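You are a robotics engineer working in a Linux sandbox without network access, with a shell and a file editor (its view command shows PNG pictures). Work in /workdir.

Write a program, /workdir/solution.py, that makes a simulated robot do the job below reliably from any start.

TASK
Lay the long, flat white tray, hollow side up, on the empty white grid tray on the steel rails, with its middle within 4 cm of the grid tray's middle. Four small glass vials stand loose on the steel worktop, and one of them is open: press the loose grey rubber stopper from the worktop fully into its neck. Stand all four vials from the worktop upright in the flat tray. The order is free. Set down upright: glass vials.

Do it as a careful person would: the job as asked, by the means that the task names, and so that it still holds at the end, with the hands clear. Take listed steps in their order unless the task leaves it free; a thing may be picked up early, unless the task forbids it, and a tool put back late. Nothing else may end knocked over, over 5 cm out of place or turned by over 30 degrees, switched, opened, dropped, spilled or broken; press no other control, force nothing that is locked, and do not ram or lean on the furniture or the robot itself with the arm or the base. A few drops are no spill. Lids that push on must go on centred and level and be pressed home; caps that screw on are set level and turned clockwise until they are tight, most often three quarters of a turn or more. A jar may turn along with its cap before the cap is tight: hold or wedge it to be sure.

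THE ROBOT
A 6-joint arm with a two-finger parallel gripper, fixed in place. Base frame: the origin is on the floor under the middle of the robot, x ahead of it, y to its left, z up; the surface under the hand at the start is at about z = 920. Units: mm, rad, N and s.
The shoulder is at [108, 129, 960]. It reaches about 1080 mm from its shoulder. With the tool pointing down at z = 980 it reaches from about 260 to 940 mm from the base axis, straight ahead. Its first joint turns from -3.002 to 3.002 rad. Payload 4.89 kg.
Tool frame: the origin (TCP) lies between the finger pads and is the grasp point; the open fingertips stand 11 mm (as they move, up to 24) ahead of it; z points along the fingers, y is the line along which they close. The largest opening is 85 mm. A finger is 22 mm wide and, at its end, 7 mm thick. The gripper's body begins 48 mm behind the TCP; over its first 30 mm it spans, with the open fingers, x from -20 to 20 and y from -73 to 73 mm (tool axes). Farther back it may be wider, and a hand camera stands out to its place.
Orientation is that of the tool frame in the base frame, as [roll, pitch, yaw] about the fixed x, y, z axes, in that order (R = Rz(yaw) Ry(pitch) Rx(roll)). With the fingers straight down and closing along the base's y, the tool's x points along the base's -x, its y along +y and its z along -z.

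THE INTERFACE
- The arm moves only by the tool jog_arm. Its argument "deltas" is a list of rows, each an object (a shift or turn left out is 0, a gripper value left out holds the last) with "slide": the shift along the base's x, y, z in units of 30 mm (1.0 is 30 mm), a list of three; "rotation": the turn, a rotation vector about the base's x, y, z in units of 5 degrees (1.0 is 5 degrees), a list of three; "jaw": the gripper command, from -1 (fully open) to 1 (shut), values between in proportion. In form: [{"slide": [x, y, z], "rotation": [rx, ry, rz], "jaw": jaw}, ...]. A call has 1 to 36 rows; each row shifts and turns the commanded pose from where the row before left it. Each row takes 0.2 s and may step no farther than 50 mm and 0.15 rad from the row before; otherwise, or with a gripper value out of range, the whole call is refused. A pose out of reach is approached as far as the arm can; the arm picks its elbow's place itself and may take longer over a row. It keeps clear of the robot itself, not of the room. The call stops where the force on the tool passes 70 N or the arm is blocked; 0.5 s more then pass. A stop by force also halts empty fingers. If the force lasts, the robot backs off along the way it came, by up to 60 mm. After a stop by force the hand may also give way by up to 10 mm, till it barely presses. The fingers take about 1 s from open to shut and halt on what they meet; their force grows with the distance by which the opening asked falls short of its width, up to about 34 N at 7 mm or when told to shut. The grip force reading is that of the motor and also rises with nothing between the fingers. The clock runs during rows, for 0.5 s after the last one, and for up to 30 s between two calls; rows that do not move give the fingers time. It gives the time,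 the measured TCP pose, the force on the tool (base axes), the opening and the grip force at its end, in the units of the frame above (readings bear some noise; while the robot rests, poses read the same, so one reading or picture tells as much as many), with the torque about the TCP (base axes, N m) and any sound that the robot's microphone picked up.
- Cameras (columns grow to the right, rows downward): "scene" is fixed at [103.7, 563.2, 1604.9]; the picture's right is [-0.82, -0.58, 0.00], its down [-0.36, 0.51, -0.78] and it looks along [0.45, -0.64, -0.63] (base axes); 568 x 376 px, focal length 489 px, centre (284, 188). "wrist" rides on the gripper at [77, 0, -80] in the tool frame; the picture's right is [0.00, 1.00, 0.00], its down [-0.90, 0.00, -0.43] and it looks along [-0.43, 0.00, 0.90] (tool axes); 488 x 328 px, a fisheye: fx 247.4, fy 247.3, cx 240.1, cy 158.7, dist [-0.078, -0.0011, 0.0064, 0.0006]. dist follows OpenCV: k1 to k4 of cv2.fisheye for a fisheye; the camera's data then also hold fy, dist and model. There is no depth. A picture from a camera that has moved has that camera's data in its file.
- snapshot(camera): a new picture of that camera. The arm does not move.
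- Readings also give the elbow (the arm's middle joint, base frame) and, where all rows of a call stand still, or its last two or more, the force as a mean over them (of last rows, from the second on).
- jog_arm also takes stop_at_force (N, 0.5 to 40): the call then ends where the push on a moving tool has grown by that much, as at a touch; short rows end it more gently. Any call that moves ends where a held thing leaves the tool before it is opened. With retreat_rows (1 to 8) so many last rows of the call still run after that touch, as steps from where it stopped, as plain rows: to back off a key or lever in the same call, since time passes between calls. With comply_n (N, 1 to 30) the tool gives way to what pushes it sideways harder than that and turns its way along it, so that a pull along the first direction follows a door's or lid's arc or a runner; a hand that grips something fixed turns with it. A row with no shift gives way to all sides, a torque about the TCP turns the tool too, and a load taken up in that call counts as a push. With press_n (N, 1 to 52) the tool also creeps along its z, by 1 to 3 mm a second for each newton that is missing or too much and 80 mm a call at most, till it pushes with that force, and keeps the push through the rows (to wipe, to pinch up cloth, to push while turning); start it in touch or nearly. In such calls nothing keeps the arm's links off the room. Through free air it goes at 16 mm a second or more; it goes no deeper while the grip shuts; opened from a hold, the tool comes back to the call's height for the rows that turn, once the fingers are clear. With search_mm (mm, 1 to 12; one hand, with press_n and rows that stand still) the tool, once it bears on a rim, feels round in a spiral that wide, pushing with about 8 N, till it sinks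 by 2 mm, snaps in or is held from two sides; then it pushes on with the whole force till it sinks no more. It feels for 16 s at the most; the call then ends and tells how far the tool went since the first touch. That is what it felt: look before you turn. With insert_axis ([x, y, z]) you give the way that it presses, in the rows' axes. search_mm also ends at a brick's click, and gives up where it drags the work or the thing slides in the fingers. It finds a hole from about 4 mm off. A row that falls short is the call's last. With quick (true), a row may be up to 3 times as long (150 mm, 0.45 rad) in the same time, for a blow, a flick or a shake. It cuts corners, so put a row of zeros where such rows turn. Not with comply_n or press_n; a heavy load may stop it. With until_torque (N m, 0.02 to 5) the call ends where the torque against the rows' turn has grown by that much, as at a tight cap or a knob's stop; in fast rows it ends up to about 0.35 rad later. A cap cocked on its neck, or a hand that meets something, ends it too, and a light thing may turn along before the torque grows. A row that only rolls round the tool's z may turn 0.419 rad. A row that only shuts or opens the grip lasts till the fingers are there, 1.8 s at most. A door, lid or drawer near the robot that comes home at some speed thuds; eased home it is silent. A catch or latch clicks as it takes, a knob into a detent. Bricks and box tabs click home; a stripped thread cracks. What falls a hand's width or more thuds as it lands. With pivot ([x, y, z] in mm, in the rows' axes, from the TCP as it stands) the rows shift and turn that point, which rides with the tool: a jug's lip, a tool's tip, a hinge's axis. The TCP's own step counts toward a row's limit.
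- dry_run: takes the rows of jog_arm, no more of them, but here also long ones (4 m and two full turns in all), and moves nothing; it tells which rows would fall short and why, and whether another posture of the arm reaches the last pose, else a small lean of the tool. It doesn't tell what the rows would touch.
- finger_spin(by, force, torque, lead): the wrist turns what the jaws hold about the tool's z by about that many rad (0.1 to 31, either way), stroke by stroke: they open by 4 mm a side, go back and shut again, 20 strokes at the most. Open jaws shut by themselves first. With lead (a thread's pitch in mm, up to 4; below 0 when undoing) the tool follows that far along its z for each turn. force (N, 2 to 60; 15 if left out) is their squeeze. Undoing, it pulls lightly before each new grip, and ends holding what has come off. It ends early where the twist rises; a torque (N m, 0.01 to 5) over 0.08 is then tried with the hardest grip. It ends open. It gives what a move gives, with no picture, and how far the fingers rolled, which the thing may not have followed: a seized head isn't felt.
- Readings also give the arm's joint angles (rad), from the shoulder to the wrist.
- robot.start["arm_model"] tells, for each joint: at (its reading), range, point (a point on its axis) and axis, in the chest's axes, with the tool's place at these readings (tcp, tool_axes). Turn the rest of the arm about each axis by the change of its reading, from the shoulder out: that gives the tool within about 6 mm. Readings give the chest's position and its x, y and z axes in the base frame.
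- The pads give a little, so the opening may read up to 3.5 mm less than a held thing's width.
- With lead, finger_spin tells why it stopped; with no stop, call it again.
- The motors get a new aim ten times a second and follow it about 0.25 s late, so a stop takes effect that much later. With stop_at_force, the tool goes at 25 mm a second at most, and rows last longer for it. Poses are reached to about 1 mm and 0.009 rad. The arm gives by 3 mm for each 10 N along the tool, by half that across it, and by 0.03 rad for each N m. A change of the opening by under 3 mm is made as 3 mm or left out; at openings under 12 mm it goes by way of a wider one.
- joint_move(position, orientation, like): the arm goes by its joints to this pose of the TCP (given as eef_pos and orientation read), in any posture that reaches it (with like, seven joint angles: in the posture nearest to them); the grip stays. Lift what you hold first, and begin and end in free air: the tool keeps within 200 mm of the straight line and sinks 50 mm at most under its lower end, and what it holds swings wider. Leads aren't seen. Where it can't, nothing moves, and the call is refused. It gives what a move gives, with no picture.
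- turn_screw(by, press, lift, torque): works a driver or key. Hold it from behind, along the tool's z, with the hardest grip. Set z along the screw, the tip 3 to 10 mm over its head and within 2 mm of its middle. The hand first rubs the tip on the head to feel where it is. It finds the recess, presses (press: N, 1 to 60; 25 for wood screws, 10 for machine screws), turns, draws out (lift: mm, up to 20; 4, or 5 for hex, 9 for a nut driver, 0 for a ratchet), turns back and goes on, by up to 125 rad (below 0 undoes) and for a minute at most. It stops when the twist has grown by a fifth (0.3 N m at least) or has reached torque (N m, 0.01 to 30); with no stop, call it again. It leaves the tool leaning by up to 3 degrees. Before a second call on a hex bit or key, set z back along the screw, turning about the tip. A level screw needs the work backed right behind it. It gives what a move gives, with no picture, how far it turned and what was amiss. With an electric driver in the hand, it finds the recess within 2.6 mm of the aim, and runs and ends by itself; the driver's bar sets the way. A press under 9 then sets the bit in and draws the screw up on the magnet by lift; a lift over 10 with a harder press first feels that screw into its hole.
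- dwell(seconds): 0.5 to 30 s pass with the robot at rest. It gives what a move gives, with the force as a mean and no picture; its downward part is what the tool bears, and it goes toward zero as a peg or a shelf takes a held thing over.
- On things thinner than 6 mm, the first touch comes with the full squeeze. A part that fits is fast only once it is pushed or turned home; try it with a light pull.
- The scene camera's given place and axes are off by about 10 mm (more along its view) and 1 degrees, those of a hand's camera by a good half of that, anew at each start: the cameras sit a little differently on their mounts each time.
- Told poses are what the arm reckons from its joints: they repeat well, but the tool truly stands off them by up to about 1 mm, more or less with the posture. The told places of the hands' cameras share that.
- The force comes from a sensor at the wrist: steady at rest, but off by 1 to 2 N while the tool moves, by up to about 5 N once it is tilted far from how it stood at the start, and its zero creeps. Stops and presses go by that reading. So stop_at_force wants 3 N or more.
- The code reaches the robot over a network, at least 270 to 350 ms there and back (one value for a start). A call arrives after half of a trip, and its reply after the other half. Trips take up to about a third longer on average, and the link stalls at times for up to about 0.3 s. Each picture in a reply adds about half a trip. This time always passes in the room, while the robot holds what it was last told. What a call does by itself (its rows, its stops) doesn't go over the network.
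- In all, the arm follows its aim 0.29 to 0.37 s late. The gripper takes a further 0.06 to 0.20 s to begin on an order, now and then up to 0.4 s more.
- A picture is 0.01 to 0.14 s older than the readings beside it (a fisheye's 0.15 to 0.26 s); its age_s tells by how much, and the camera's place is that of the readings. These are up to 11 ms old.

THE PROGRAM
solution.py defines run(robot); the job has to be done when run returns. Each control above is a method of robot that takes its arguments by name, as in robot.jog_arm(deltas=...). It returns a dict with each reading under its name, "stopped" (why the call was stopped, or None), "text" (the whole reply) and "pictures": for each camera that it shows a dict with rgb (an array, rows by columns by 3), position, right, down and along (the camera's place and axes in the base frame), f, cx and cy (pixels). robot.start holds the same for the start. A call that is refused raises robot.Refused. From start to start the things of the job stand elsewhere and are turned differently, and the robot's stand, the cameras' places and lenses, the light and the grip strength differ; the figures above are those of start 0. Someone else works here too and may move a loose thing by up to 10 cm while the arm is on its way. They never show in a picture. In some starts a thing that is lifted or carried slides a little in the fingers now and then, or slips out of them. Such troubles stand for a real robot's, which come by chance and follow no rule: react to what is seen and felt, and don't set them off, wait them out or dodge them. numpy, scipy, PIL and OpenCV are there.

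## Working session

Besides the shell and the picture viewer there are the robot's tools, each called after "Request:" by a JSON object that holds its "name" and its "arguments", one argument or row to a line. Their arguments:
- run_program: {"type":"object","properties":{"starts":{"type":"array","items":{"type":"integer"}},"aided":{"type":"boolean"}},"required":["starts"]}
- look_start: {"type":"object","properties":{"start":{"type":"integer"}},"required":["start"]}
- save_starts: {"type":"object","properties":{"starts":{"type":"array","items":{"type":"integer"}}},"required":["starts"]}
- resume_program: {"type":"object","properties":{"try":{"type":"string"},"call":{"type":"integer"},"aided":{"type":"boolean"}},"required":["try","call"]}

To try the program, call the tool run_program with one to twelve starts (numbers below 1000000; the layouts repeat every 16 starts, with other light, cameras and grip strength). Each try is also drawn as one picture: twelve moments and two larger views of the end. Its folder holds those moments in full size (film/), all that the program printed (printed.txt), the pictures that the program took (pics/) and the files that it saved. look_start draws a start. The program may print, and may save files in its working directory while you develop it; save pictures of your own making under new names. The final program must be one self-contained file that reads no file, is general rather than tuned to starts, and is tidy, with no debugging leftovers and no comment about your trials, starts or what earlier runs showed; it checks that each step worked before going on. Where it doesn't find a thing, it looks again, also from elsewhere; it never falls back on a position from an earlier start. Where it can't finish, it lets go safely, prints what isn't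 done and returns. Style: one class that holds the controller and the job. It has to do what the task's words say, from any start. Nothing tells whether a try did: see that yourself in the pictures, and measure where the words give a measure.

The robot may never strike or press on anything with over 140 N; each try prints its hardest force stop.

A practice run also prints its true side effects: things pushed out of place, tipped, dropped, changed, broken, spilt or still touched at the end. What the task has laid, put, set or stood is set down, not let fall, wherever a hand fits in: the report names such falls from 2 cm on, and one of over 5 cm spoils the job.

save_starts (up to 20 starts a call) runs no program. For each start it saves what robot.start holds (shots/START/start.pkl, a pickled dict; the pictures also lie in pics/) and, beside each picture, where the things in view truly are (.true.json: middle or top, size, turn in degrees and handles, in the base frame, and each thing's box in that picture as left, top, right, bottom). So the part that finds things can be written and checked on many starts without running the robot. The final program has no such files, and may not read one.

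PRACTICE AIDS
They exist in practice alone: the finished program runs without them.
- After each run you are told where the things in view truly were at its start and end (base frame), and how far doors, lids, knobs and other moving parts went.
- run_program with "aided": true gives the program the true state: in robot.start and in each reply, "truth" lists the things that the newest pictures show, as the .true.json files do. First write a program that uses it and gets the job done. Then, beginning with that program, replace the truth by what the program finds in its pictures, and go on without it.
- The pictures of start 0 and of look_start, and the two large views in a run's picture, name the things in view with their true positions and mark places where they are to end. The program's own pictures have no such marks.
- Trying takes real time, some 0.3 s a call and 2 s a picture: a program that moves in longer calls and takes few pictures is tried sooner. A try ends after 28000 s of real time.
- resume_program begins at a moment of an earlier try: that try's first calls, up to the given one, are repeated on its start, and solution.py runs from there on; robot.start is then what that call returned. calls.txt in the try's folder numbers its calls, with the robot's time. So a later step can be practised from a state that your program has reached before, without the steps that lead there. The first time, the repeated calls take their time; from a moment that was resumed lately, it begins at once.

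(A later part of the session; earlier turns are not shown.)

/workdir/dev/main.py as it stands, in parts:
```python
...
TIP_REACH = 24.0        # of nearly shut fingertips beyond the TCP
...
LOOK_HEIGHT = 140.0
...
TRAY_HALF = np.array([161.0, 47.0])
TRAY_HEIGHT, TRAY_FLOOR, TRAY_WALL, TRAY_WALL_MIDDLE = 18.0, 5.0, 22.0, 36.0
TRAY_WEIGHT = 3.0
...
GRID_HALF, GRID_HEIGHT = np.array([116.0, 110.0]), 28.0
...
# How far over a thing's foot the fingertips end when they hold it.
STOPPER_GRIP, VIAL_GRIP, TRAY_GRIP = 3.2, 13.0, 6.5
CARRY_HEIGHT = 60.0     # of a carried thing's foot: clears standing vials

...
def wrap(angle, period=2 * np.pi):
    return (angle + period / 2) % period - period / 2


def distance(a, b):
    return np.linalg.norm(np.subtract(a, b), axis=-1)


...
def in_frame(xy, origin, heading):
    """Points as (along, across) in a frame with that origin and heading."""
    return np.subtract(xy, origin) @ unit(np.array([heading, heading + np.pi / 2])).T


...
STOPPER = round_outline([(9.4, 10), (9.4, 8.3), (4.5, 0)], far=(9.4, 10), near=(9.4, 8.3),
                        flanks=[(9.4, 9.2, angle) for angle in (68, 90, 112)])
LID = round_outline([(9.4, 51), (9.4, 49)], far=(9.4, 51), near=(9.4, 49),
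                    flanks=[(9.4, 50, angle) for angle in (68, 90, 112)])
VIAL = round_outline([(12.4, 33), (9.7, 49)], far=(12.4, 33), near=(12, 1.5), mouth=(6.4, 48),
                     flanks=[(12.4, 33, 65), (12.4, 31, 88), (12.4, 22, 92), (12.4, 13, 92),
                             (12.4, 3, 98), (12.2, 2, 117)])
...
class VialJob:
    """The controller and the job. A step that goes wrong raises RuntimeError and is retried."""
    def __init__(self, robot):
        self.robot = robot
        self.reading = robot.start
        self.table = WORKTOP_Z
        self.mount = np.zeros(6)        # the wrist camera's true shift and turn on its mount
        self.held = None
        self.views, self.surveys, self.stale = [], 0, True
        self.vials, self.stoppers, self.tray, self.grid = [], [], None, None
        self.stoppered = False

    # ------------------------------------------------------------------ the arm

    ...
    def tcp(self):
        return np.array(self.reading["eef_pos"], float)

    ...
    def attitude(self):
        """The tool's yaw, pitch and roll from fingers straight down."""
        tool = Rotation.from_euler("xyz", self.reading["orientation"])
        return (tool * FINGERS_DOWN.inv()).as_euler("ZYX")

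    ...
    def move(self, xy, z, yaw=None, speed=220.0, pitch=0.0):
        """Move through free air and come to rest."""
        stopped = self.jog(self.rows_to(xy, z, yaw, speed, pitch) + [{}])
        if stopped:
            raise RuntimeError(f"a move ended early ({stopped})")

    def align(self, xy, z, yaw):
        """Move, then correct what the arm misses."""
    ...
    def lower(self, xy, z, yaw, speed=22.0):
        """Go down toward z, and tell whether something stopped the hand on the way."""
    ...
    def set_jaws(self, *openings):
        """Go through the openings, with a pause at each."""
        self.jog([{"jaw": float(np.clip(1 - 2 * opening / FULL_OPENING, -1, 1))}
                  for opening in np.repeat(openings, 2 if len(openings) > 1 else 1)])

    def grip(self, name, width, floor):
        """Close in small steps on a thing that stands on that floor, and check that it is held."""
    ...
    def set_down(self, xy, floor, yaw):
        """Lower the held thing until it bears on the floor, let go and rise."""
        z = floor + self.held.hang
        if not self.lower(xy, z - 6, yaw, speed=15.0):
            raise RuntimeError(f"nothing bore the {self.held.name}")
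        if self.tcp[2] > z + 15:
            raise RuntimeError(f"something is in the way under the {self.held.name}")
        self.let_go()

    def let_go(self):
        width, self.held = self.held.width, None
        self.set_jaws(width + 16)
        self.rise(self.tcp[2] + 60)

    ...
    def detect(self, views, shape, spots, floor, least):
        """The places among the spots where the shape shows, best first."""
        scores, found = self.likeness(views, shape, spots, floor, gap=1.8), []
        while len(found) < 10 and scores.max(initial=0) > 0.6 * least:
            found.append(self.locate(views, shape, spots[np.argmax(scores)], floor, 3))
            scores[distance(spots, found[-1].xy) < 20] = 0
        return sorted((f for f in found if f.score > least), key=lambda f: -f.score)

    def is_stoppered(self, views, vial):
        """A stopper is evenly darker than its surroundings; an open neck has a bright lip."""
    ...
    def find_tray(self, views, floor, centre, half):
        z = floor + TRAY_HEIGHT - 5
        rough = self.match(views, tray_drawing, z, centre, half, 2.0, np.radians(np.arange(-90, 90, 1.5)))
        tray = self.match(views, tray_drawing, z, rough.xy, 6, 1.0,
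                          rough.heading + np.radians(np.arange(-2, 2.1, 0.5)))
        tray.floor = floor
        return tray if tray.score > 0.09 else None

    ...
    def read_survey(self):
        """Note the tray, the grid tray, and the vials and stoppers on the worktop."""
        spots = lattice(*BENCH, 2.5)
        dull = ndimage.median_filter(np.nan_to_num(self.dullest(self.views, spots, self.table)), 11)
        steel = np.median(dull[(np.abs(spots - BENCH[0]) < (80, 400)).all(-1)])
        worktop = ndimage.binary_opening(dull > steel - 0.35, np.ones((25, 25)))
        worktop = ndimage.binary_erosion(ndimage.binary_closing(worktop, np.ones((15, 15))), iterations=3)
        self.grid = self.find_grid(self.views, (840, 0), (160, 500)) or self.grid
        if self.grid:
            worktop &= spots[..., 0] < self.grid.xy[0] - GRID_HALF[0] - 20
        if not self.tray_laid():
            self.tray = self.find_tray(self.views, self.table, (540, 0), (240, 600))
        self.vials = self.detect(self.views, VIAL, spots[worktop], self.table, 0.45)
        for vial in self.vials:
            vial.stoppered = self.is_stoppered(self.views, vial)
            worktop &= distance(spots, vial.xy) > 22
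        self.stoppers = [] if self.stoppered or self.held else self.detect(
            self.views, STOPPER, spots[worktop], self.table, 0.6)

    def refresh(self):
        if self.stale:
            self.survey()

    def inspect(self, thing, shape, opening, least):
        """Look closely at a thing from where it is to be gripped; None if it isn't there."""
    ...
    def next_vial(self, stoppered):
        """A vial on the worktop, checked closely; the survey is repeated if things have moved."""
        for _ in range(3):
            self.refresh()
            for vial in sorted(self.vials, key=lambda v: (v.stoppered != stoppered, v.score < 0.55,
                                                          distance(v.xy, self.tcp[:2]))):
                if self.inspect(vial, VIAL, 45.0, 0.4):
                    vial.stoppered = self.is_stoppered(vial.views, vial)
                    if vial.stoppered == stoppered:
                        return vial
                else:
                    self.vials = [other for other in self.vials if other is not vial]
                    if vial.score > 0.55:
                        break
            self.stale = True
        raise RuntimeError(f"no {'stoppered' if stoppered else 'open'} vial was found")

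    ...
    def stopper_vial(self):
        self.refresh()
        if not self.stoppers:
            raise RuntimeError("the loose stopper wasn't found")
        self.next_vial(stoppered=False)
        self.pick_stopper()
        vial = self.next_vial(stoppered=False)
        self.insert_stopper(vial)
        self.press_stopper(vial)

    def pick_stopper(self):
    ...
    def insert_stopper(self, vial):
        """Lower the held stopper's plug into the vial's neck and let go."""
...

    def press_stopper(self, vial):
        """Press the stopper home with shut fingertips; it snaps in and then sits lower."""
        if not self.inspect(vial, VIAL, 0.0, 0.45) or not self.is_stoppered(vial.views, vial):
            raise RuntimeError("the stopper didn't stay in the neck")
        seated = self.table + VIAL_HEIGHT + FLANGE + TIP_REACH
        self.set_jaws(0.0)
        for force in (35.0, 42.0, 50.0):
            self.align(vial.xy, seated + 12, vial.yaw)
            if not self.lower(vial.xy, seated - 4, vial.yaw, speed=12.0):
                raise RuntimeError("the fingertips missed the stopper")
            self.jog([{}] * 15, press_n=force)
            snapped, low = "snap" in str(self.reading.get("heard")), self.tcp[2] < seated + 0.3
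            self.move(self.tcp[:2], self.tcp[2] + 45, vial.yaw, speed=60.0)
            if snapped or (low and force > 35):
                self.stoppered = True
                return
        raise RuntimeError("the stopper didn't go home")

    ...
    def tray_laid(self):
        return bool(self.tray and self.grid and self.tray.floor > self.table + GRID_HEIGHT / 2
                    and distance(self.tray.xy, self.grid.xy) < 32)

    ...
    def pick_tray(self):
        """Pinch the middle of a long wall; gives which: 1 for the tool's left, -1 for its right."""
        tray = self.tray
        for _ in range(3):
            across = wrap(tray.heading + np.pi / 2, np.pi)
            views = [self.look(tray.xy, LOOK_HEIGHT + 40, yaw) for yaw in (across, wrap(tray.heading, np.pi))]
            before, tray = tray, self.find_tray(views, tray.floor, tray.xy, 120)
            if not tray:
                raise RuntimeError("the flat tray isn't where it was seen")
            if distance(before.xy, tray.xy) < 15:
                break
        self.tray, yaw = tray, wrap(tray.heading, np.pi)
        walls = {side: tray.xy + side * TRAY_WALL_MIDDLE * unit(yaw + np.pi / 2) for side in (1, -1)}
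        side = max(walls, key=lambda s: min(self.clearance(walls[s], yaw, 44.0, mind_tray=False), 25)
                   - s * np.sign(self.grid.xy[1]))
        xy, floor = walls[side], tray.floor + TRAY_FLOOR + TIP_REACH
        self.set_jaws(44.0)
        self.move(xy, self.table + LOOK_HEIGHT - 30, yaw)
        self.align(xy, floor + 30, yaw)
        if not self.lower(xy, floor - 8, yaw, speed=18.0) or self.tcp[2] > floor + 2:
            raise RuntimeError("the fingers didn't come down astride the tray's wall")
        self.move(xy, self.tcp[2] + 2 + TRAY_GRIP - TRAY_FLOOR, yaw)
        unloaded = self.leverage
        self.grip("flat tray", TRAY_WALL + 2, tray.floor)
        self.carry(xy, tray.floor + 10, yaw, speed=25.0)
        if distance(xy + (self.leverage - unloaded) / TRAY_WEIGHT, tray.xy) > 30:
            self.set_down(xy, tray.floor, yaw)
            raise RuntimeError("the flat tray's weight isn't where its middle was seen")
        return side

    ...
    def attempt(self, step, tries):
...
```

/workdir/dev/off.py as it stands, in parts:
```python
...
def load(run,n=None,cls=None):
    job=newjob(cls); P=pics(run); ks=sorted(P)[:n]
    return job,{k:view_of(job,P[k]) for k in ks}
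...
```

```bash
cd /workdir
python - <<'E'
p='dev/main.py'; s=open(p).read()
def rep(a,b):
    global s
    assert s.count(a)==1,(a,s.count(a)); s=s.replace(a,b)
rep("3.2, 13.0, 6.5","3.2, 13.0, 5.7")
rep("CARRY_HEIGHT = 60.0 ","CARRY_HEIGHT = 66.0 ")
rep('''        self.stoppered = False

    # ---''','''        self.plugged = None             # where the vial stands that has got the loose stopper

    # ---''')
rep('''        if not self.tray_laid():
            self.tray = self.find_tray(self.views, self.table, (540, 0), (240, 600))
''','''        if not self.tray_laid():
            lifts = (0, GRID_HEIGHT / 2, GRID_HEIGHT) if self.tray else (0,)
            fits = [self.find_tray(self.views, self.table + lift, (650, 0), (350, 600)) for lift in lifts]
            self.tray = max(filter(None, fits), key=lambda fit: fit.score, default=None)
''') if False else None
rep('''            self.tray = self.find_tray(self.views, self.table, (540, 0), (240, 600))
''','''            fits = [self.find_tray(self.views, self.table + lift, (x, 0), (200, 600))
                    for x, lift in ((580, 0), (760, GRID_HEIGHT / 2), (840, GRID_HEIGHT))]
            self.tray = max(filter(None, fits), key=lambda fit: fit.score, default=None)
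''')
rep('''        self.stoppers = [] if self.stoppered or self.held else self.detect(
            self.views, STOPPER, spots[worktop], self.table, 0.6)
''','''        self.stoppers = self.detect(self.views, STOPPER, spots[worktop], self.table, 0.6)
''')
rep('''        for _ in range(3):
            self.refresh()
            for vial in''','''        for _ in range(2):
            self.refresh()
            for vial in''')
rep('''        if not self.stoppers:
            raise RuntimeError("the loose stopper wasn't found")
        self.next_vial(stoppered=False)
        self.pick_stopper()
        vial = self.next_vial(stoppered=False)
        self.insert_stopper(vial)
        self.press_stopper(vial)
''','''        if self.stoppers:
            self.next_vial(stoppered=False)
            self.pick_stopper()
            self.insert_stopper(self.next_vial(stoppered=False))
        if self.plugged is None:
            raise RuntimeError("the loose stopper wasn't found")
        self.press_stopper(self.plugged_vial())
        self.plugged_vial()
''')
rep('''                self.let_go()
                return
''','''                self.plugged = vial.xy
                self.let_go()
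                return
''')
rep('''    def press_stopper(self, vial):
        """Press the stopper home with shut fingertips; it snaps in and then sits lower."""
        if not self.inspect(vial, VIAL, 0.0, 0.45) or not self.is_stoppered(vial.views, vial):
            raise RuntimeError("the stopper didn't stay in the neck")
''','''    def plugged_vial(self):
        """The vial that has got the stopper, if a close look shows it standing with it."""
        vial = min(self.vials, key=lambda v: distance(v.xy, self.plugged), default=None)
        if not (vial and self.inspect(vial, VIAL, 0.0, 0.45) and self.is_stoppered(vial.views, vial)):
            raise RuntimeError("the stopper didn't stay in the neck")
        vial.stoppered = True
        return vial

    def press_stopper(self, vial):
        """Press the stopper home with shut fingertips; it snaps in and then sits lower."""
''')
rep('''                self.stoppered = True
                return
''','''                return
''')
rep("self.tray.floor > self.table + GRID_HEIGHT / 2","self.tray.floor > self.table + GRID_HEIGHT - 5")
rep('''        xy, floor = walls[side], tray.floor + TRAY_FLOOR + TIP_REACH
        self.set_jaws(44.0)
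        self.move(xy, self.table + LOOK_HEIGHT - 30, yaw)
        self.align(xy, floor + 30, yaw)
        if not self.lower(xy, floor - 8, yaw, speed=18.0) or self.tcp[2] > floor + 2:
            raise RuntimeError("the fingers didn't come down astride the tray's wall")
        self.move(xy, self.tcp[2] + 2 + TRAY_GRIP - TRAY_FLOOR, yaw)
        unloaded = self.leverage
        self.grip("flat tray", TRAY_WALL + 2, tray.floor)
        self.carry(xy, tray.floor + 10, yaw, speed=25.0)
        if distance(xy + (self.leverage - unloaded) / TRAY_WEIGHT, tray.xy) > 30:
            self.set_down(xy, tray.floor, yaw)
''','''        xy, z = walls[side], tray.floor + TRAY_FLOOR + TIP_REACH
        self.set_jaws(44.0)
        self.move(xy, self.table + LOOK_HEIGHT - 30, yaw)
        self.align(xy, z + 30, yaw)
        if not self.lower(xy, z - 16, yaw, speed=18.0):
            raise RuntimeError("the fingers didn't meet the tray")
        floor = self.tcp[2] - (TIP_REACH - 2) - TRAY_FLOOR     # open fingers are a little shorter
        self.move(xy, floor + TRAY_GRIP + TIP_REACH, yaw)
        unloaded = self.leverage
        self.grip("flat tray", TRAY_WALL + 2, floor)
        self.carry(xy, floor + 10, yaw, speed=25.0)
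        if distance(xy + (self.leverage - unloaded) / TRAY_WEIGHT, tray.xy) > 30:
            self.set_down(xy, floor, yaw)
''')
open(p,'w').write(s)
E
for s in 10 13 14 27 28 31 39; do grep -A6 "^stopper_offset" runs/013_start$s/trace.txt | grep stop_at | tail -1 | cut -c1-60;  done
cat > dev/exp_drop.py <<'E'


def run(robot):
    job = VialJob(robot)
    real = job.carry
    state = {"n": 0}
    shares = [0.55, 0.62]
    def carry(xy, foot, yaw, speed=150.0):
        if job.held.name == "flat tray" and speed == 120.0 and state["n"] < len(shares):
            s = shares[state["n"]]
            state["n"] += 1
            real(job.tcp[:2] + s * (xy - job.tcp[:2]), foot, job.attitude[0] + s * (yaw - job.attitude[0]), speed)
            job.set_jaws(30.0)
            job.set_jaws(14.0)
        real(xy, foot, yaw, speed)
    job.carry = carry
    print(job.attempt(job.lay_tray, 6))
E
cat dev/main.py dev/trace.py dev/exp_drop.py > solution.py
```

```text
  #64 t135 [503.2, 212.3, 989.8] att[50.0, 0.0, -0.0] F[-0.9
  #61 t137 [523.8, 223.9, 991.2] att[50.0, -0.0, -0.0] F[-0.
  #62 t138 [400.7, 27.5, 991.4] att[10.0, 0.0, 0.0] F[0.1, 0
  #64 t134 [598.8, 24.7, 991.6] att[10.0, 0.0, -0.0] F[-0.2,
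  #72 t150 [640.0, -85.5, 991.1] att[-20.0, -0.0, 0.0] F[-0.
  #67 t138 [470.0, 250.9, 988.3] att[60.0, -0.0, -0.0] F[-0.
  #64 t138 [679.6, -90.6, 992.6] att[-20.0, 0.0, -0.0] F[-0.
```

Request:
{"name": "run_program", "arguments": {
  "starts": [27,31,10,37]
}}

```text
start 27: the program ran to its end; ended at 359 s after 179 calls; force stops 0; side effects: none; picture: runs/016_start27/film.png
truly, at the start (base frame, mm): flat white tray middle [506.0, -126.0, 929.0], turned 157.0 degrees; central grid tray top top [816.0, -176.0, 948.0], turned -90.0 degrees; glass vial middle [599.0, 25.0, 944.0], turned 97.0 degrees; flat tray well top [506.0, -126.0, 925.0], turned 157.0 degrees; stoppered vial middle [550.0, -318.0, 944.0], turned -90.0 degrees; stoppered vial middle [430.0, -328.0, 944.0], turned -90.0 degrees; stoppered vial middle [530.0, 292.0, 944.0], turned -90.0 degrees; rubber stopper middle [420.0, 150.0, 925.0], turned -90.0 degrees; rubber stopper middle [530.0, 292.0, 966.0], turned -90.0 degrees
truly, at the end (base frame, mm): flat white tray middle [675.0, -149.0, 953.0], turned 170.0 degrees; central grid tray top top [816.0, -176.0, 948.0], turned -90.0 degrees; glass vial middle [599.0, 25.0, 944.0], turned 97.0 degrees; flat tray well top [675.0, -149.0, 949.0], turned 170.0 degrees; stoppered vial middle [550.0, -318.0, 944.0], turned -90.0 degrees; stoppered vial middle [430.0, -328.0, 944.0], turned -90.0 degrees; stoppered vial middle [530.0, 292.0, 944.0], turned -90.0 degrees; main switch middle [602.0, -675.0, 991.0], turned to 60.0 degrees (shut 0.0, open 60.0); infeed switch middle [528.0, -675.0, 991.0], turned to 0.0 degrees (shut 0.0, open 60.0); rubber stopper middle [550.0, -318.0, 966.0], turned -90.0 degrees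; fill button middle [602.0, -760.0, 988.0], slid to -0.0 (shut 0.0, open 4.0); outfeed switch middle [528.0, -760.0, 991.0], turned to 0.0 degrees (shut 0.0, open 60.0); rubber stopper middle [430.0, -328.0, 966.0], turned -90.0 degrees; steel dish middle [380.0, -628.0, 929.0], turned -90.0 degrees; reset button middle [602.0, -844.0, 988.0], slid to -0.0 (shut 0.0, open 4.0); turntable switch middle [528.0, -844.0, 991.0], turned to 0.0 degrees (shut 0.0, open 60.0)
truly, parts that move: lane stop peg slides from 0 (shut) to 25 (open) mm: 0 at the start, 0 to 0 on the way, 0 at the end; digital scale tare button slides from 0 (shut) to 2 (open) mm: -0 at the start, -0 to -0 on the way, -0 at the end; doser plunger slides from 0 (shut) to 20 (open) mm: -0 at the start, -0 to -0 on the way, -0 at the end; infeed switch turns from 0 (shut) to 60 (open) degrees: 0 at the start, 0 to 0 on the way, 0 at the end; main switch turns from 0 (shut) to 60 (open) degrees: 60 at the start, 60 to 60 on the way, 60 at the end; outfeed switch turns from 0 (shut) to 60 (open) degrees: 0 at the start, 0 to 0 on the way, 0 at the end; fill button slides from 0 (shut) to 4 (open) mm: -0 at the start, -0 to -0 on the way, -0 at the end; turntable switch turns from 0 (shut) to 60 (open) degrees: 0 at the start, 0 to 0 on the way, 0 at the end
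Trouble: the flat tray slipped out of the fingers.
Trouble: the flat tray wasn't found.
Trouble: the flat tray wasn't found.
Trouble: the flat tray wasn't found.
Trouble: the flat tray wasn't found.
Trouble: the flat tray wasn't found.
False

start 31: the program ran to its end; ended at 340 s after 159 calls; force stops 0; side effects: none; picture: runs/016_start31/film.png
truly, at the start (base frame, mm): flat white tray middle [630.0, 62.0, 929.0], turned -99.0 degrees; central grid tray top top [866.0, -126.0, 948.0], turned -90.0 degrees; glass vial middle [470.0, 251.0, 944.0], turned 173.0 degrees; flat tray well top [630.0, 62.0, 925.0], turned -99.0 degrees; stoppered vial middle [600.0, -204.0, 944.0], turned -90.0 degrees; stoppered vial middle [480.0, -214.0, 944.0], turned -90.0 degrees; stoppered vial middle [580.0, 406.0, 944.0], turned -90.0 degrees; rubber stopper middle [600.0, -204.0, 966.0], turned -90.0 degrees; rubber stopper middle [480.0, -214.0, 966.0], turned -90.0 degrees; rubber stopper middle [470.0, 200.0, 925.0], turned -90.0 degrees
truly, at the end (base frame, mm): flat white tray middle [866.0, -126.0, 957.0], turned -180.0 degrees; central grid tray top top [867.0, -126.0, 948.0], turned -90.0 degrees; glass vial middle [470.0, 251.0, 944.0], turned 173.0 degrees; flat tray well top [866.0, -126.0, 953.0], turned -180.0 degrees; stoppered vial middle [600.0, -204.0, 944.0], turned -90.0 degrees; stoppered vial middle [480.0, -214.0, 944.0], turned -90.0 degrees; stoppered vial middle [580.0, 406.0, 944.0], turned -90.0 degrees; central grid tray middle [867.0, -126.0, 934.0], turned -90.0 degrees; rubber stopper middle [600.0, -204.0, 966.0], turned -90.0 degrees; rubber stopper middle [480.0, -214.0, 966.0], turned -90.0 degrees
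truly, parts that move: lane stop peg slides from 0 (shut) to 25 (open) mm: 0 at the start, 0 to 0 on the way, 0 at the end; infeed switch turns from 0 (shut) to 60 (open) degrees: 0 at the start, 0 to 0 on the way, 0 at the end; main switch turns from 0 (shut) to 60 (open) degrees: 60 at the start, 60 to 60 on the way, 60 at the end; outfeed switch turns from 0 (shut) to 60 (open) degrees: 0 at the start, 0 to 0 on the way, 0 at the end; fill button slides from 0 (shut) to 4 (open) mm: -0 at the start, -0 to -0 on the way, -0 at the end; turntable switch turns from 0 (shut) to 60 (open) degrees: 0 at the start, 0 to 0 on the way, 0 at the end; reset button slides from 0 (shut) to 4 (open) mm: -0 at the start, -0 to -0 on the way, -0 at the end; doser plunger slides from 0 (shut) to 20 (open) mm: -0 at the start, -0 to -0 on the way, -0 at the end
Trouble: the flat tray slipped out of the fingers.
Trouble: the flat tray slipped out of the fingers.
True

start 10: the program ran to its end; ended at 358 s after 179 calls; force stops 0; side effects: none; picture: runs/016_start10/film.png
truly, at the start (base frame, mm): flat white tray middle [457.0, -163.0, 929.0], turned 170.0 degrees; central grid tray top top [816.0, -176.0, 948.0], turned -90.0 degrees; glass vial middle [503.0, 213.0, 944.0], turned 115.0 degrees; flat tray well top [457.0, -163.0, 925.0], turned 170.0 degrees; stoppered vial middle [550.0, -285.0, 944.0], turned -90.0 degrees; stoppered vial middle [430.0, -295.0, 944.0], turned -90.0 degrees; stoppered vial middle [530.0, 325.0, 944.0], turned -90.0 degrees; rubber stopper middle [430.0, -295.0, 966.0], turned -90.0 degrees; rubber stopper middle [550.0, -285.0, 966.0], turned -90.0 degrees; steel dish middle [380.0, -595.0, 929.0], turned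 -90.0 degrees
truly, at the end (base frame, mm): flat white tray middle [656.0, -165.0, 951.0], turned 176.0 degrees; central grid tray top top [817.0, -176.0, 948.0], turned -90.0 degrees; glass vial middle [503.0, 213.0, 944.0], turned 115.0 degrees; flat tray well top [657.0, -165.0, 947.0], turned 176.0 degrees; stoppered vial middle [550.0, -285.0, 944.0], turned -90.0 degrees; stoppered vial middle [430.0, -295.0, 944.0], turned -90.0 degrees; stoppered vial middle [530.0, 325.0, 944.0], turned -90.0 degrees; main switch middle [602.0, -675.0, 991.0], turned to 60.0 degrees (shut 0.0, open 60.0); infeed switch middle [528.0, -675.0, 991.0], turned to 0.0 degrees (shut 0.0, open 60.0); rubber stopper middle [550.0, -285.0, 966.0], turned -90.0 degrees; fill button middle [602.0, -760.0, 988.0], slid to -0.0 (shut 0.0, open 4.0); outfeed switch middle [528.0, -760.0, 991.0], turned to 0.0 degrees (shut 0.0, open 60.0); rubber stopper middle [430.0, -295.0, 966.0], turned -90.0 degrees; steel dish middle [380.0, -595.0, 929.0], turned -90.0 degrees; reset button middle [602.0, -844.0, 988.0], slid to -0.0 (shut 0.0, open 4.0); turntable switch middle [528.0, -844.0, 991.0], turned to 0.0 degrees (shut 0.0, open 60.0)
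truly, parts that move: lane stop peg slides from 0 (shut) to 25 (open) mm: 0 at the start, 0 to 0 on the way, 0 at the end; infeed switch turns from 0 (shut) to 60 (open) degrees: 0 at the start, 0 to 0 on the way, 0 at the end; main switch turns from 0 (shut) to 60 (open) degrees: 60 at the start, 60 to 60 on the way, 60 at the end; outfeed switch turns from 0 (shut) to 60 (open) degrees: 0 at the start, 0 to 0 on the way, 0 at the end; turntable switch turns from 0 (shut) to 60 (open) degrees: 0 at the start, 0 to 0 on the way, 0 at the end; fill button slides from 0 (shut) to 4 (open) mm: -0 at the start, -0 to -0 on the way, -0 at the end; reset button slides from 0 (shut) to 4 (open) mm: -0 at the start, -0 to -0 on the way, -0 at the end; doser plunger slides from 0 (shut) to 20 (open) mm: -0 at the start, -0 to -0 on the way, -0 at the end
Trouble: the flat tray slipped out of the fingers.
Trouble: the flat tray wasn't found.
Trouble: the flat tray wasn't found.
Trouble: the flat tray wasn't found.
Trouble: the flat tray wasn't found.
Trouble: the flat tray wasn't found.
False

start 37: the program ran to its end; ended at 494 s after 229 calls; force stops 0; side effects: none; picture: runs/016_start37/film.png
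truly, at the start (base frame, mm): flat white tray middle [523.0, 2.0, 929.0], turned -18.0 degrees; central grid tray top top [916.0, -176.0, 948.0], turned -90.0 degrees; glass vial middle [722.0, 433.0, 944.0], turned -52.0 degrees; flat tray well top [523.0, 2.0, 925.0], turned -18.0 degrees; stoppered vial middle [650.0, -301.0, 944.0], turned -90.0 degrees; stoppered vial middle [530.0, -311.0, 944.0], turned -90.0 degrees; stoppered vial middle [630.0, 309.0, 944.0], turned -90.0 degrees; rubber stopper middle [530.0, -311.0, 966.0], turned -90.0 degrees; rubber stopper middle [650.0, -301.0, 966.0], turned -90.0 degrees; steel dish middle [480.0, -611.0, 929.0], turned -90.0 degrees
truly, at the end (base frame, mm): flat white tray middle [755.0, -97.0, 951.0], turned -11.0 degrees; central grid tray top top [917.0, -176.0, 948.0], turned -90.0 degrees; glass vial middle [722.0, 433.0, 944.0], turned -52.0 degrees; flat tray well top [755.0, -97.0, 947.0], turned -11.0 degrees; stoppered vial middle [650.0, -301.0, 944.0], turned -90.0 degrees; stoppered vial middle [530.0, -311.0, 944.0], turned -90.0 degrees; infeed switch middle [628.0, -675.0, 991.0], turned to 0.0 degrees (shut 0.0, open 60.0); main switch middle [702.0, -675.0, 991.0], turned to 60.0 degrees (shut 0.0, open 60.0); rubber stopper middle [650.0, -301.0, 966.0], turned -90.0 degrees; rubber stopper middle [530.0, -311.0, 966.0], turned -90.0 degrees; steel dish middle [480.0, -611.0, 929.0], turned -90.0 degrees; outfeed switch middle [628.0, -760.0, 991.0], turned to 0.0 degrees (shut 0.0, open 60.0); fill button middle [702.0, -760.0, 988.0], slid to -0.0 (shut 0.0, open 4.0); turntable switch middle [628.0, -844.0, 991.0], turned to 0.0 degrees (shut 0.0, open 60.0); reset button middle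 [702.0, -844.0, 988.0], slid to -0.0 (shut 0.0, open 4.0)
truly, parts that move: lane stop peg slides from 0 (shut) to 25 (open) mm: 0 at the start, 0 to 0 on the way, 0 at the end; infeed switch turns from 0 (shut) to 60 (open) degrees: 0 at the start, 0 to 0 on the way, 0 at the end; outfeed switch turns from 0 (shut) to 60 (open) degrees: 0 at the start, 0 to 0 on the way, 0 at the end; fill button slides from 0 (shut) to 4 (open) mm: -0 at the start, -0 to -0 on the way, -0 at the end; turntable switch turns from 0 (shut) to 60 (open) degrees: 0 at the start, 0 to 0 on the way, 0 at the end; doser plunger slides from 0 (shut) to 20 (open) mm: -0 at the start, -0 to -0 on the way, -0 at the end; digital scale tare button slides from 0 (shut) to 2 (open) mm: -0 at the start, -0 to -0 on the way, -0 at the end; main switch turns from 0 (shut) to 60 (open) degrees: 60 at the start, 60 to 60 on the way, 60 at the end
Trouble: the flat tray slipped out of the fingers.
Trouble: the fingers missed the flat tray.
Trouble: the flat tray slipped out of the fingers.
Trouble: the flat tray slipped out of the fingers.
Trouble: the flat tray wasn't found.
Trouble: the flat tray wasn't found.
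False
```

```bash
cd /workdir; for s in 27 10 37 31; do echo == $s; grep -E "^(PRINT|find_tray|pick_tray)" runs/016_start$s/trace.txt | cut -c1-110 | head -24; done
```

```text
== 27
find_tray -> {xy=[506.0, -125.0] heading=-0.40 score=0.19 floor=920.00}
find_tray -> None
find_tray -> None
find_tray -> {xy=[505.0, -125.0] heading=-0.40 score=0.33 floor=920.00}
pick_tray -> 1
PRINT Trouble: the flat tray slipped out of the fingers.
find_tray -> None
find_tray -> None
find_tray -> None
PRINT Trouble: the flat tray wasn't found.
find_tray -> None
find_tray -> None
find_tray -> None
PRINT Trouble: the flat tray wasn't found.
find_tray -> None
find_tray -> None
find_tray -> None
PRINT Trouble: the flat tray wasn't found.
find_tray -> None
find_tray -> None
find_tray -> None
PRINT Trouble: the flat tray wasn't found.
find_tray -> None
find_tray -> None
== 10
find_tray -> {xy=[456.0, -163.0] heading=-0.17 score=0.18 floor=920.00}
find_tray -> None
find_tray -> None
find_tray -> {xy=[456.0, -163.0] heading=-0.17 score=0.36 floor=920.00}
pick_tray -> 1
PRINT Trouble: the flat tray slipped out of the fingers.
find_tray -> None
find_tray -> None
find_tray -> None
PRINT Trouble: the flat tray wasn't found.
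find_tray -> None
find_tray -> None
find_tray -> None
PRINT Trouble: the flat tray wasn't found.
find_tray -> None
find_tray -> None
find_tray -> None
PRINT Trouble: the flat tray wasn't found.
find_tray -> None
find_tray -> None
find_tray -> None
PRINT Trouble: the flat tray wasn't found.
find_tray -> None
find_tray -> None
== 37
find_tray -> {xy=[524.0, 2.0] heading=-0.31 score=0.18 floor=920.00}
find_tray -> None
find_tray -> None
find_tray -> {xy=[523.0, 2.0] heading=-0.32 score=0.35 floor=920.00}
pick_tray -> 1
PRINT Trouble: the flat tray slipped out of the fingers.
find_tray -> {xy=[526.0, 8.0] heading=-0.35 score=0.18 floor=920.00}
find_tray -> None
find_tray -> None
find_tray -> {xy=[525.0, 9.0] heading=-0.35 score=0.35 floor=920.00}
PRINT Trouble: the fingers missed the flat tray.
find_tray -> {xy=[572.0, -18.0] heading=-0.38 score=0.16 floor=920.00}
find_tray -> None
find_tray -> None
find_tray -> {xy=[571.0, -18.0] heading=-0.38 score=0.24 floor=920.00}
pick_tray -> 1
PRINT Trouble: the flat tray slipped out of the fingers.
find_tray -> {xy=[573.0, -13.0] heading=-0.43 score=0.17 floor=920.00}
find_tray -> None
find_tray -> None
find_tray -> {xy=[572.0, -12.0] heading=-0.43 score=0.33 floor=920.00}
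pick_tray -> 1
PRINT Trouble: the flat tray slipped out of the fingers.
find_tray -> None
== 31
find_tray -> {xy=[630.0, 63.0] heading=1.41 score=0.26 floor=920.00}
find_tray -> None
find_tray -> None
find_tray -> {xy=[630.0, 62.0] heading=1.41 score=0.33 floor=920.00}
pick_tray -> 1
PRINT Trouble: the flat tray slipped out of the fingers.
find_tray -> None
find_tray -> None
find_tray -> {xy=[762.0, -48.0] heading=0.69 score=0.15 floor=948.00}
find_tray -> {xy=[762.0, -48.0] heading=0.69 score=0.28 floor=948.00}
pick_tray -> 1
PRINT Trouble: the flat tray slipped out of the fingers.
find_tray -> None
find_tray -> None
find_tray -> {xy=[829.0, -96.0] heading=0.26 score=0.12 floor=948.00}
find_tray -> {xy=[828.0, -97.0] heading=0.26 score=0.31 floor=948.00}
pick_tray -> 1
find_tray -> {xy=[866.0, -126.0] heading=0.00 score=0.34 floor=948.00}
PRINT True
```

View /workdir/runs/016_start37/film.png

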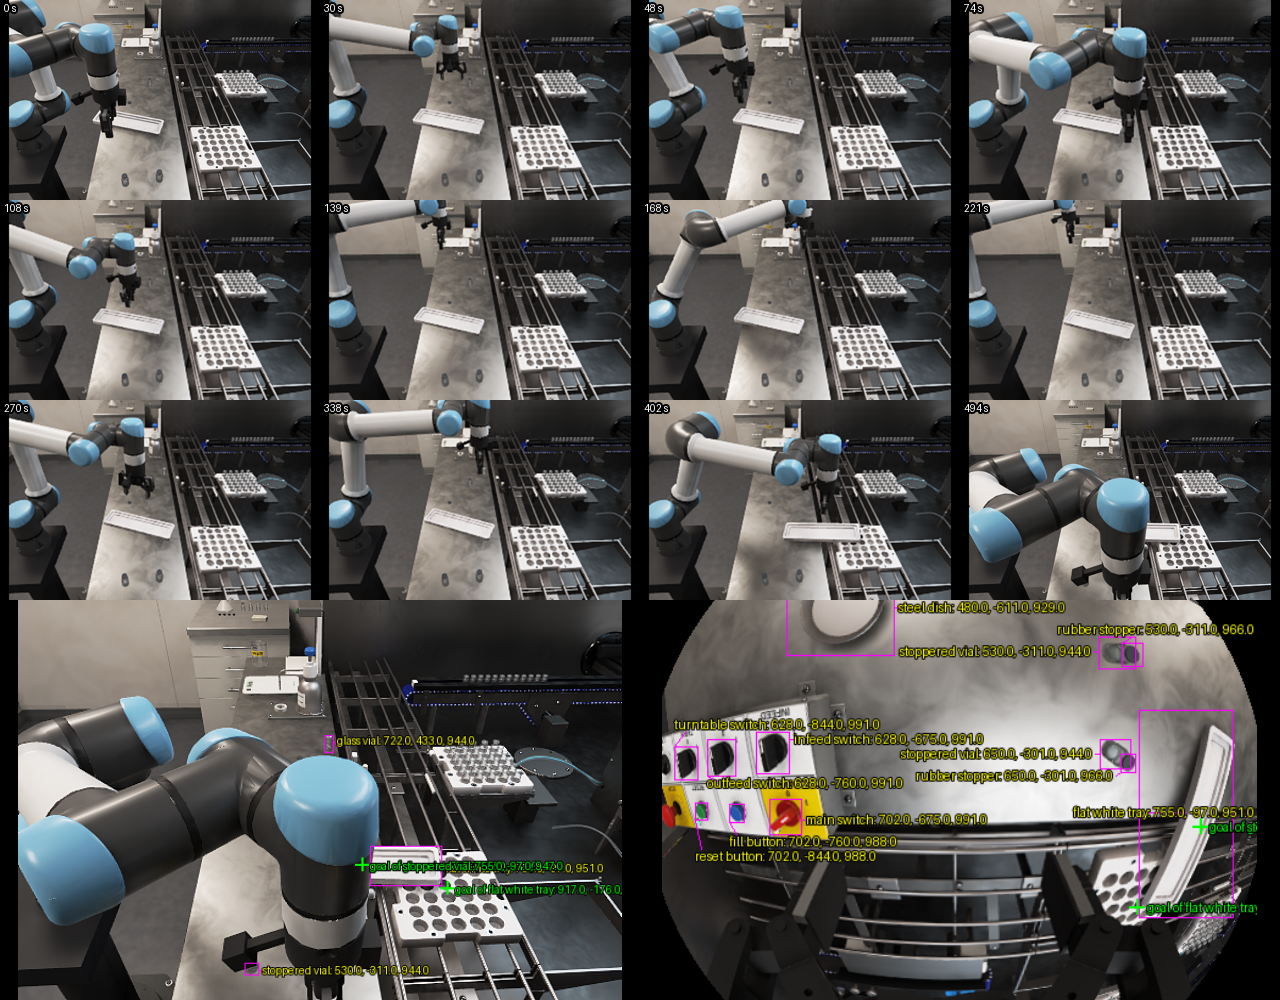

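```bash
cd /workdir && grep -B10 "PRINT.*slipped" runs/016_start37/trace.txt | cut -c1-200 | head -36; grep -A16 -m2 "^find_tray" runs/013_start37/trace.txt | tail -16 | cut -c1-200
```

```text
  #45 t108 [534.6, 36.4, 1030.3] att[-19.0, -0.0, 0.0] F[0.4, -0.2, 0.4] M[0.03, 0.04, 0.0] w44.5 g0.0   
  #46 t111 [534.5, 36.2, 978.8] att[-19.0, -0.0, -0.0] F[-0.2, 0.1, 1.0] M[-0.01, -0.03, 0.02] w44.5 g0.1   
  #47 t114 [535.0, 36.1, 946.6] att[-19.0, 0.0, 0.0] F[0.6, -0.2, 1.1] M[0.04, 0.02, 0.02] w44.5 g0.1 {'stop_at_force': 4.0} stopped in row 12: the force on the tool changed by as much as was asked; t
  #48 t116 [534.9, 36.1, 946.6] att[-19.0, 0.0, 0.0] F[0.0, -0.3, 0.6] M[0.06, -0.03, 0.02] w44.5 g0.1 {'stop_at_force': 4.0} stopped in row 3: the force on the tool changed by as much as was asked; t
  #49 t117 [534.1, 36.2, 949.3] att[-19.0, -0.0, -0.0] F[-0.1, -0.1, 0.3] M[0.01, -0.03, 0.01] w44.5 g0.0   
  #50 t120 [534.1, 36.2, 949.2] att[-18.0, -0.0, -0.0] F[0.4, -0.6, 0.5] M[0.16, -0.07, 0.01] w21.6 g34.9   
grip -> None
  #51 t123 [534.2, 36.5, 958.9] att[-19.0, 0.0, 0.0] F[0.2, -0.1, -2.1] M[0.12, -0.01, 0.0] w21.6 g35.0   
pick_tray -> 1
  #52 t125 [534.0, 36.0, 1010.6] att[-19.0, -0.0, 0.0] F[-0.5, -0.2, 0.8] M[0.04, -0.08, -0.01] w14.4 g0.1  stopped in row 7: the held thing left the tool; the commanded pose is now the measured one 
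PRINT Trouble: the flat tray slipped out of the fingers.
--
  #124 t280 [584.7, 15.3, 1029.9] att[-22.0, 0.0, -0.0] F[-0.5, -0.7, 0.7] M[0.13, -0.07, -0.01] w44.0 g0.0   
  #125 t283 [584.2, 15.1, 978.9] att[-22.0, 0.0, -0.0] F[0.1, -0.2, 0.3] M[0.06, 0.01, 0.0] w44.0 g0.1   
  #126 t286 [584.4, 15.1, 946.6] att[-22.0, 0.0, -0.0] F[-0.2, 0.4, 1.2] M[-0.03, -0.09, 0.03] w44.0 g0.1 {'stop_at_force': 4.0} stopped in row 13: the force on the tool changed by as much as was aske
  #127 t288 [584.4, 15.0, 946.8] att[-22.0, 0.0, 0.0] F[0.1, -0.1, 0.4] M[-0.02, -0.04, 0.02] w44.0 g0.0 {'stop_at_force': 4.0} stopped in row 3: the force on the tool changed by as much as was asked;
  #128 t289 [584.1, 15.1, 949.7] att[-22.0, -1.0, -0.0] F[0.1, -0.8, 0.1] M[0.13, 0.0, -0.01] w44.0 g0.1   
  #129 t293 [584.1, 15.1, 949.7] att[-22.0, -1.0, 0.0] F[-1.1, 0.1, 3.3] M[-0.05, 0.16, -0.02] w21.6 g35.2   
grip -> None
  #130 t295 [584.1, 15.3, 958.6] att[-22.0, 0.0, 0.0] F[0.8, -0.1, -2.0] M[0.15, 0.06, -0.01] w21.6 g35.1   
pick_tray -> 1
  #131 t298 [584.1, 15.6, 1016.5] att[-22.0, -0.0, -0.0] F[-0.4, -0.7, 0.6] M[0.1, -0.06, -0.01] w14.1 g0.0  stopped in row 8: the held thing left the tool; the commanded pose is now the measured one 
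PRINT Trouble: the flat tray slipped out of the fingers.
--
  #171 t382 [587.1, 20.5, 946.5] att[-25.0, 0.0, -0.0] F[0.0, -1.3, 2.0] M[0.19, -0.03, 0.02] w44.0 g0.2 {'stop_at_force': 4.0} stopped in row 3: the force on the tool changed by as much as was asked;
  #172 t384 [586.5, 20.9, 949.2] att[-24.0, 0.0, 0.0] F[0.8, -0.7, 0.7] M[0.13, 0.11, 0.02] w44.0 g0.2   
  #173 t388 [586.4, 21.0, 949.3] att[-24.0, 0.0, 0.0] F[1.2, -0.3, 0.8] M[-0.04, -0.15, 0.06] w21.6 g35.3   
grip -> None
  #174 t390 [587.7, 21.3, 958.8] att[-25.0, -0.0, -0.0] F[-0.4, -0.5, -2.7] M[0.18, -0.1, -0.01] w21.6 g34.8   
pick_tray -> 1
  #175 t393 [586.9, 21.1, 1015.7] att[-25.0, -0.0, -0.0] F[0.0, -0.8, -3.1] M[0.22, -0.07, -0.01] w21.6 g35.0   
  #176 t396 [761.6, -66.8, 1016.0] att[-11.0, 0.0, 0.0] F[0.5, -0.3, -2.3] M[0.15, 0.05, 0.01] w21.6 g34.8   
  #177 t398 [761.6, -66.6, 1016.2] att[-11.0, 0.0, 0.0] F[0.5, -0.7, 0.7] M[0.12, 0.04, -0.01] w30.1 g0.1   
  #178 t399 [761.6, -66.6, 1016.1] att[-11.0, 0.0, 0.0] F[0.3, -0.9, 0.7] M[0.14, 0.03, -0.01] w14.1 g0.0   
PRINT Trouble: the flat tray slipped out of the fingers.
SURVEY vials [{xy=[630.3, 309.0] floor=919.50 score=0.89 stoppered=True} {xy=[530.4, -310.85] floor=919.50 score=0.83 stoppered=True} {xy=[721.8, 432.8] floor=919.50 score=0.80 stoppered=False} {xy=[6
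  #137 t288 [722.3, 433.1, 1059.9] att[60.0, 0.0, -0.0] F[-0.1, -0.5, 1.0] M[0.09, 0.01, 0.01] w84.8 g0.1   
  #138 picture
    locate n1 w14 d[0.1, -0.1] s0.73
inspect -> {xy=[721.95, 432.65] floor=919.50 score=0.80 stoppered=False yaw=1.05}
next_vial -> {xy=[721.95, 432.65] floor=919.50 score=0.80 stoppered=False yaw=1.05}
  #139 t292 [519.7, 150.0, 1059.8] att[30.0, 0.0, 0.0] F[0.4, 0.3, -0.3] M[-0.01, 0.07, 0.0] w84.8 g0.1   
  #140 picture
    locate n1 w14 d[-0.2, -0.4] s0.74
inspect -> {xy=[520.0, 150.0] floor=919.50 score=0.87 yaw=0.52}
  #141 t295 [519.8, 150.0, 1059.7] att[30.0, 0.0, 0.0] F[0.3, 0.6, -0.3] M[-0.05, 0.04, 0.0] w34.4 g0.1   
  #142 t297 [520.4, 150.2, 965.5] att[30.0, -0.0, 0.0] F[0.0, -0.1, 1.6] M[0.01, -0.01, 0.0] w34.4 g0.0   
  #143 picture
    locate n1 w2 d[-0.8, -0.4] s0.54
  #144 t301 [520.5, 150.1, 943.0] att[30.0, 0.0, -0.0] F[0.0, -1.0, 1.3] M[0.2, 0.0, 0.0] w34.4 g0.2 {'stop_at_force': 4.0} stopped in row 12: the force on the tool changed by as much as was asked; th
  #145 t302 [520.7, 150.1, 942.9] att[30.0, 0.0, -0.0] F[0.3, -0.7, 1.8] M[0.18, 0.01, 0.0] w34.4 g0.1 {'stop_at_force': 4.0} stopped in row 3: the force on the tool changed by as much as was asked; t
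```

```bash
cd /workdir && ls shots | tr '\n' ' '; cat > dev/layouts.py <<'E'
import glob,json,numpy as np,re
def layouts():
    out={}
    for f in glob.glob('/workdir/shots/*/pics/*.true.json')+glob.glob('/workdir/runs/*/pics/000*.true.json'):
        s=int(re.search(r'(?:shots/|start)(\d+)/',f)[1])%16; L=out.setdefault(s,{'vials':set()})
        for t in json.load(open(f))['things']:
            if t['name']=='flat white tray': L['tray']=(t['centre'][:2],t['yaw'])
            if t['name']=='central grid tray top': L['grid']=t['top'][:2]
            if t['name'] in('glass vial','stoppered vial') and t['centre'][0]<760 and t['centre'][2]==944: L['vials'].add(tuple(t['centre'][:2]))
            if t['name']=='rubber stopper' and t['centre'][2]==925: L['stopper']=t['centre'][:2]
    return out
if __name__=='__main__':
    import sys; sys.path.insert(0,'/workdir/dev')
    from main import *
    for s,L in sorted(layouts().items()):
        if 'tray' not in L or 'grid' not in L: print(s,L); continue
        xy,h=np.array(L['tray'][0]),wrap(np.radians(L['tray'][1]),np.pi); V=np.array(sorted(L['vials'])); g=np.array(L['grid'])
        room=[(np.abs(in_frame(V,xy+t*(g-xy),h*(1-t)))-TRAY_HALF).max(-1).min()-12.5 for t in np.linspace(0,1,11)]
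        print(s,xy,int(np.degrees(h)),g,len(V),np.int32(room))
E
python dev/layouts.py
```

```text
0 1 10 11 12 13 14 15 2 3 4 5 6 7 8 9 0 [ 516. -172.] -39 [ 866. -126.] 4 [ 18  54  85 112 134 151 163 170 170 166 155]
1 [ 450. -304.] -27 [ 816. -176.] 4 [ 19  53  75  59  45  68  97 127 158 190 208]
2 [522. 144.] -85 [ 816. -126.] 4 [117  90  60 103 130 141 137 116  80  52  92]
3 [469.  57.] -7 [ 866. -176.] 4 [135 119 102  83  64  43  21  -1  12  52  92]
4 [457. -52.] -65 [ 816. -176.] 4 [ 60  29  40  75 100 116 120 114  97  69  92]
5 [523.   2.] -18 [ 916. -176.] 4 [189 189 187 182 173 162 148 132 112  90  92]
6 [521.  78.] -4 [ 916. -126.] 4 [131 115  98  81  63  44  24   4  12  52  92]
7 [ 613. -311.] 4 [ 916. -126.] 4 [113 130 123 106  89  71  53  34  15  30  61]
8 [587. -39.] -1 [916. -76.] 4 [189 192 195 198 201 204 208 212 216 220 225]
9 [ 519. -128.] -12 [816. -76.] 4 [102  91  81  72  64  58  52  48  45  43  68]
10 [ 457. -163.] -9 [ 816. -176.] 4 [44 50 55 59 61 63 62 61 58 54 92]
11 [ 506. -126.] -22 [ 816. -176.] 4 [100 108 103  99  99 100 104 110 108  96  92]
12 [ 520. -307.] -9 [ 866. -126.] 4 [113 138 131 109  87  66  47  29  12  17  51]
13 [475. -21.] 6 [ 816. -126.] 4 [130 117 105  92  80  68  57  47  38  59  92]
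14 [ 490. -117.] -6 [ 866. -126.] 4 [ 75  73  72  72  75 111 148 184 199 201 205]
15 [630.  62.] 81 [ 866. -126.] 4 [93 78 66 57 51 50 53 59 68 80 92]
```

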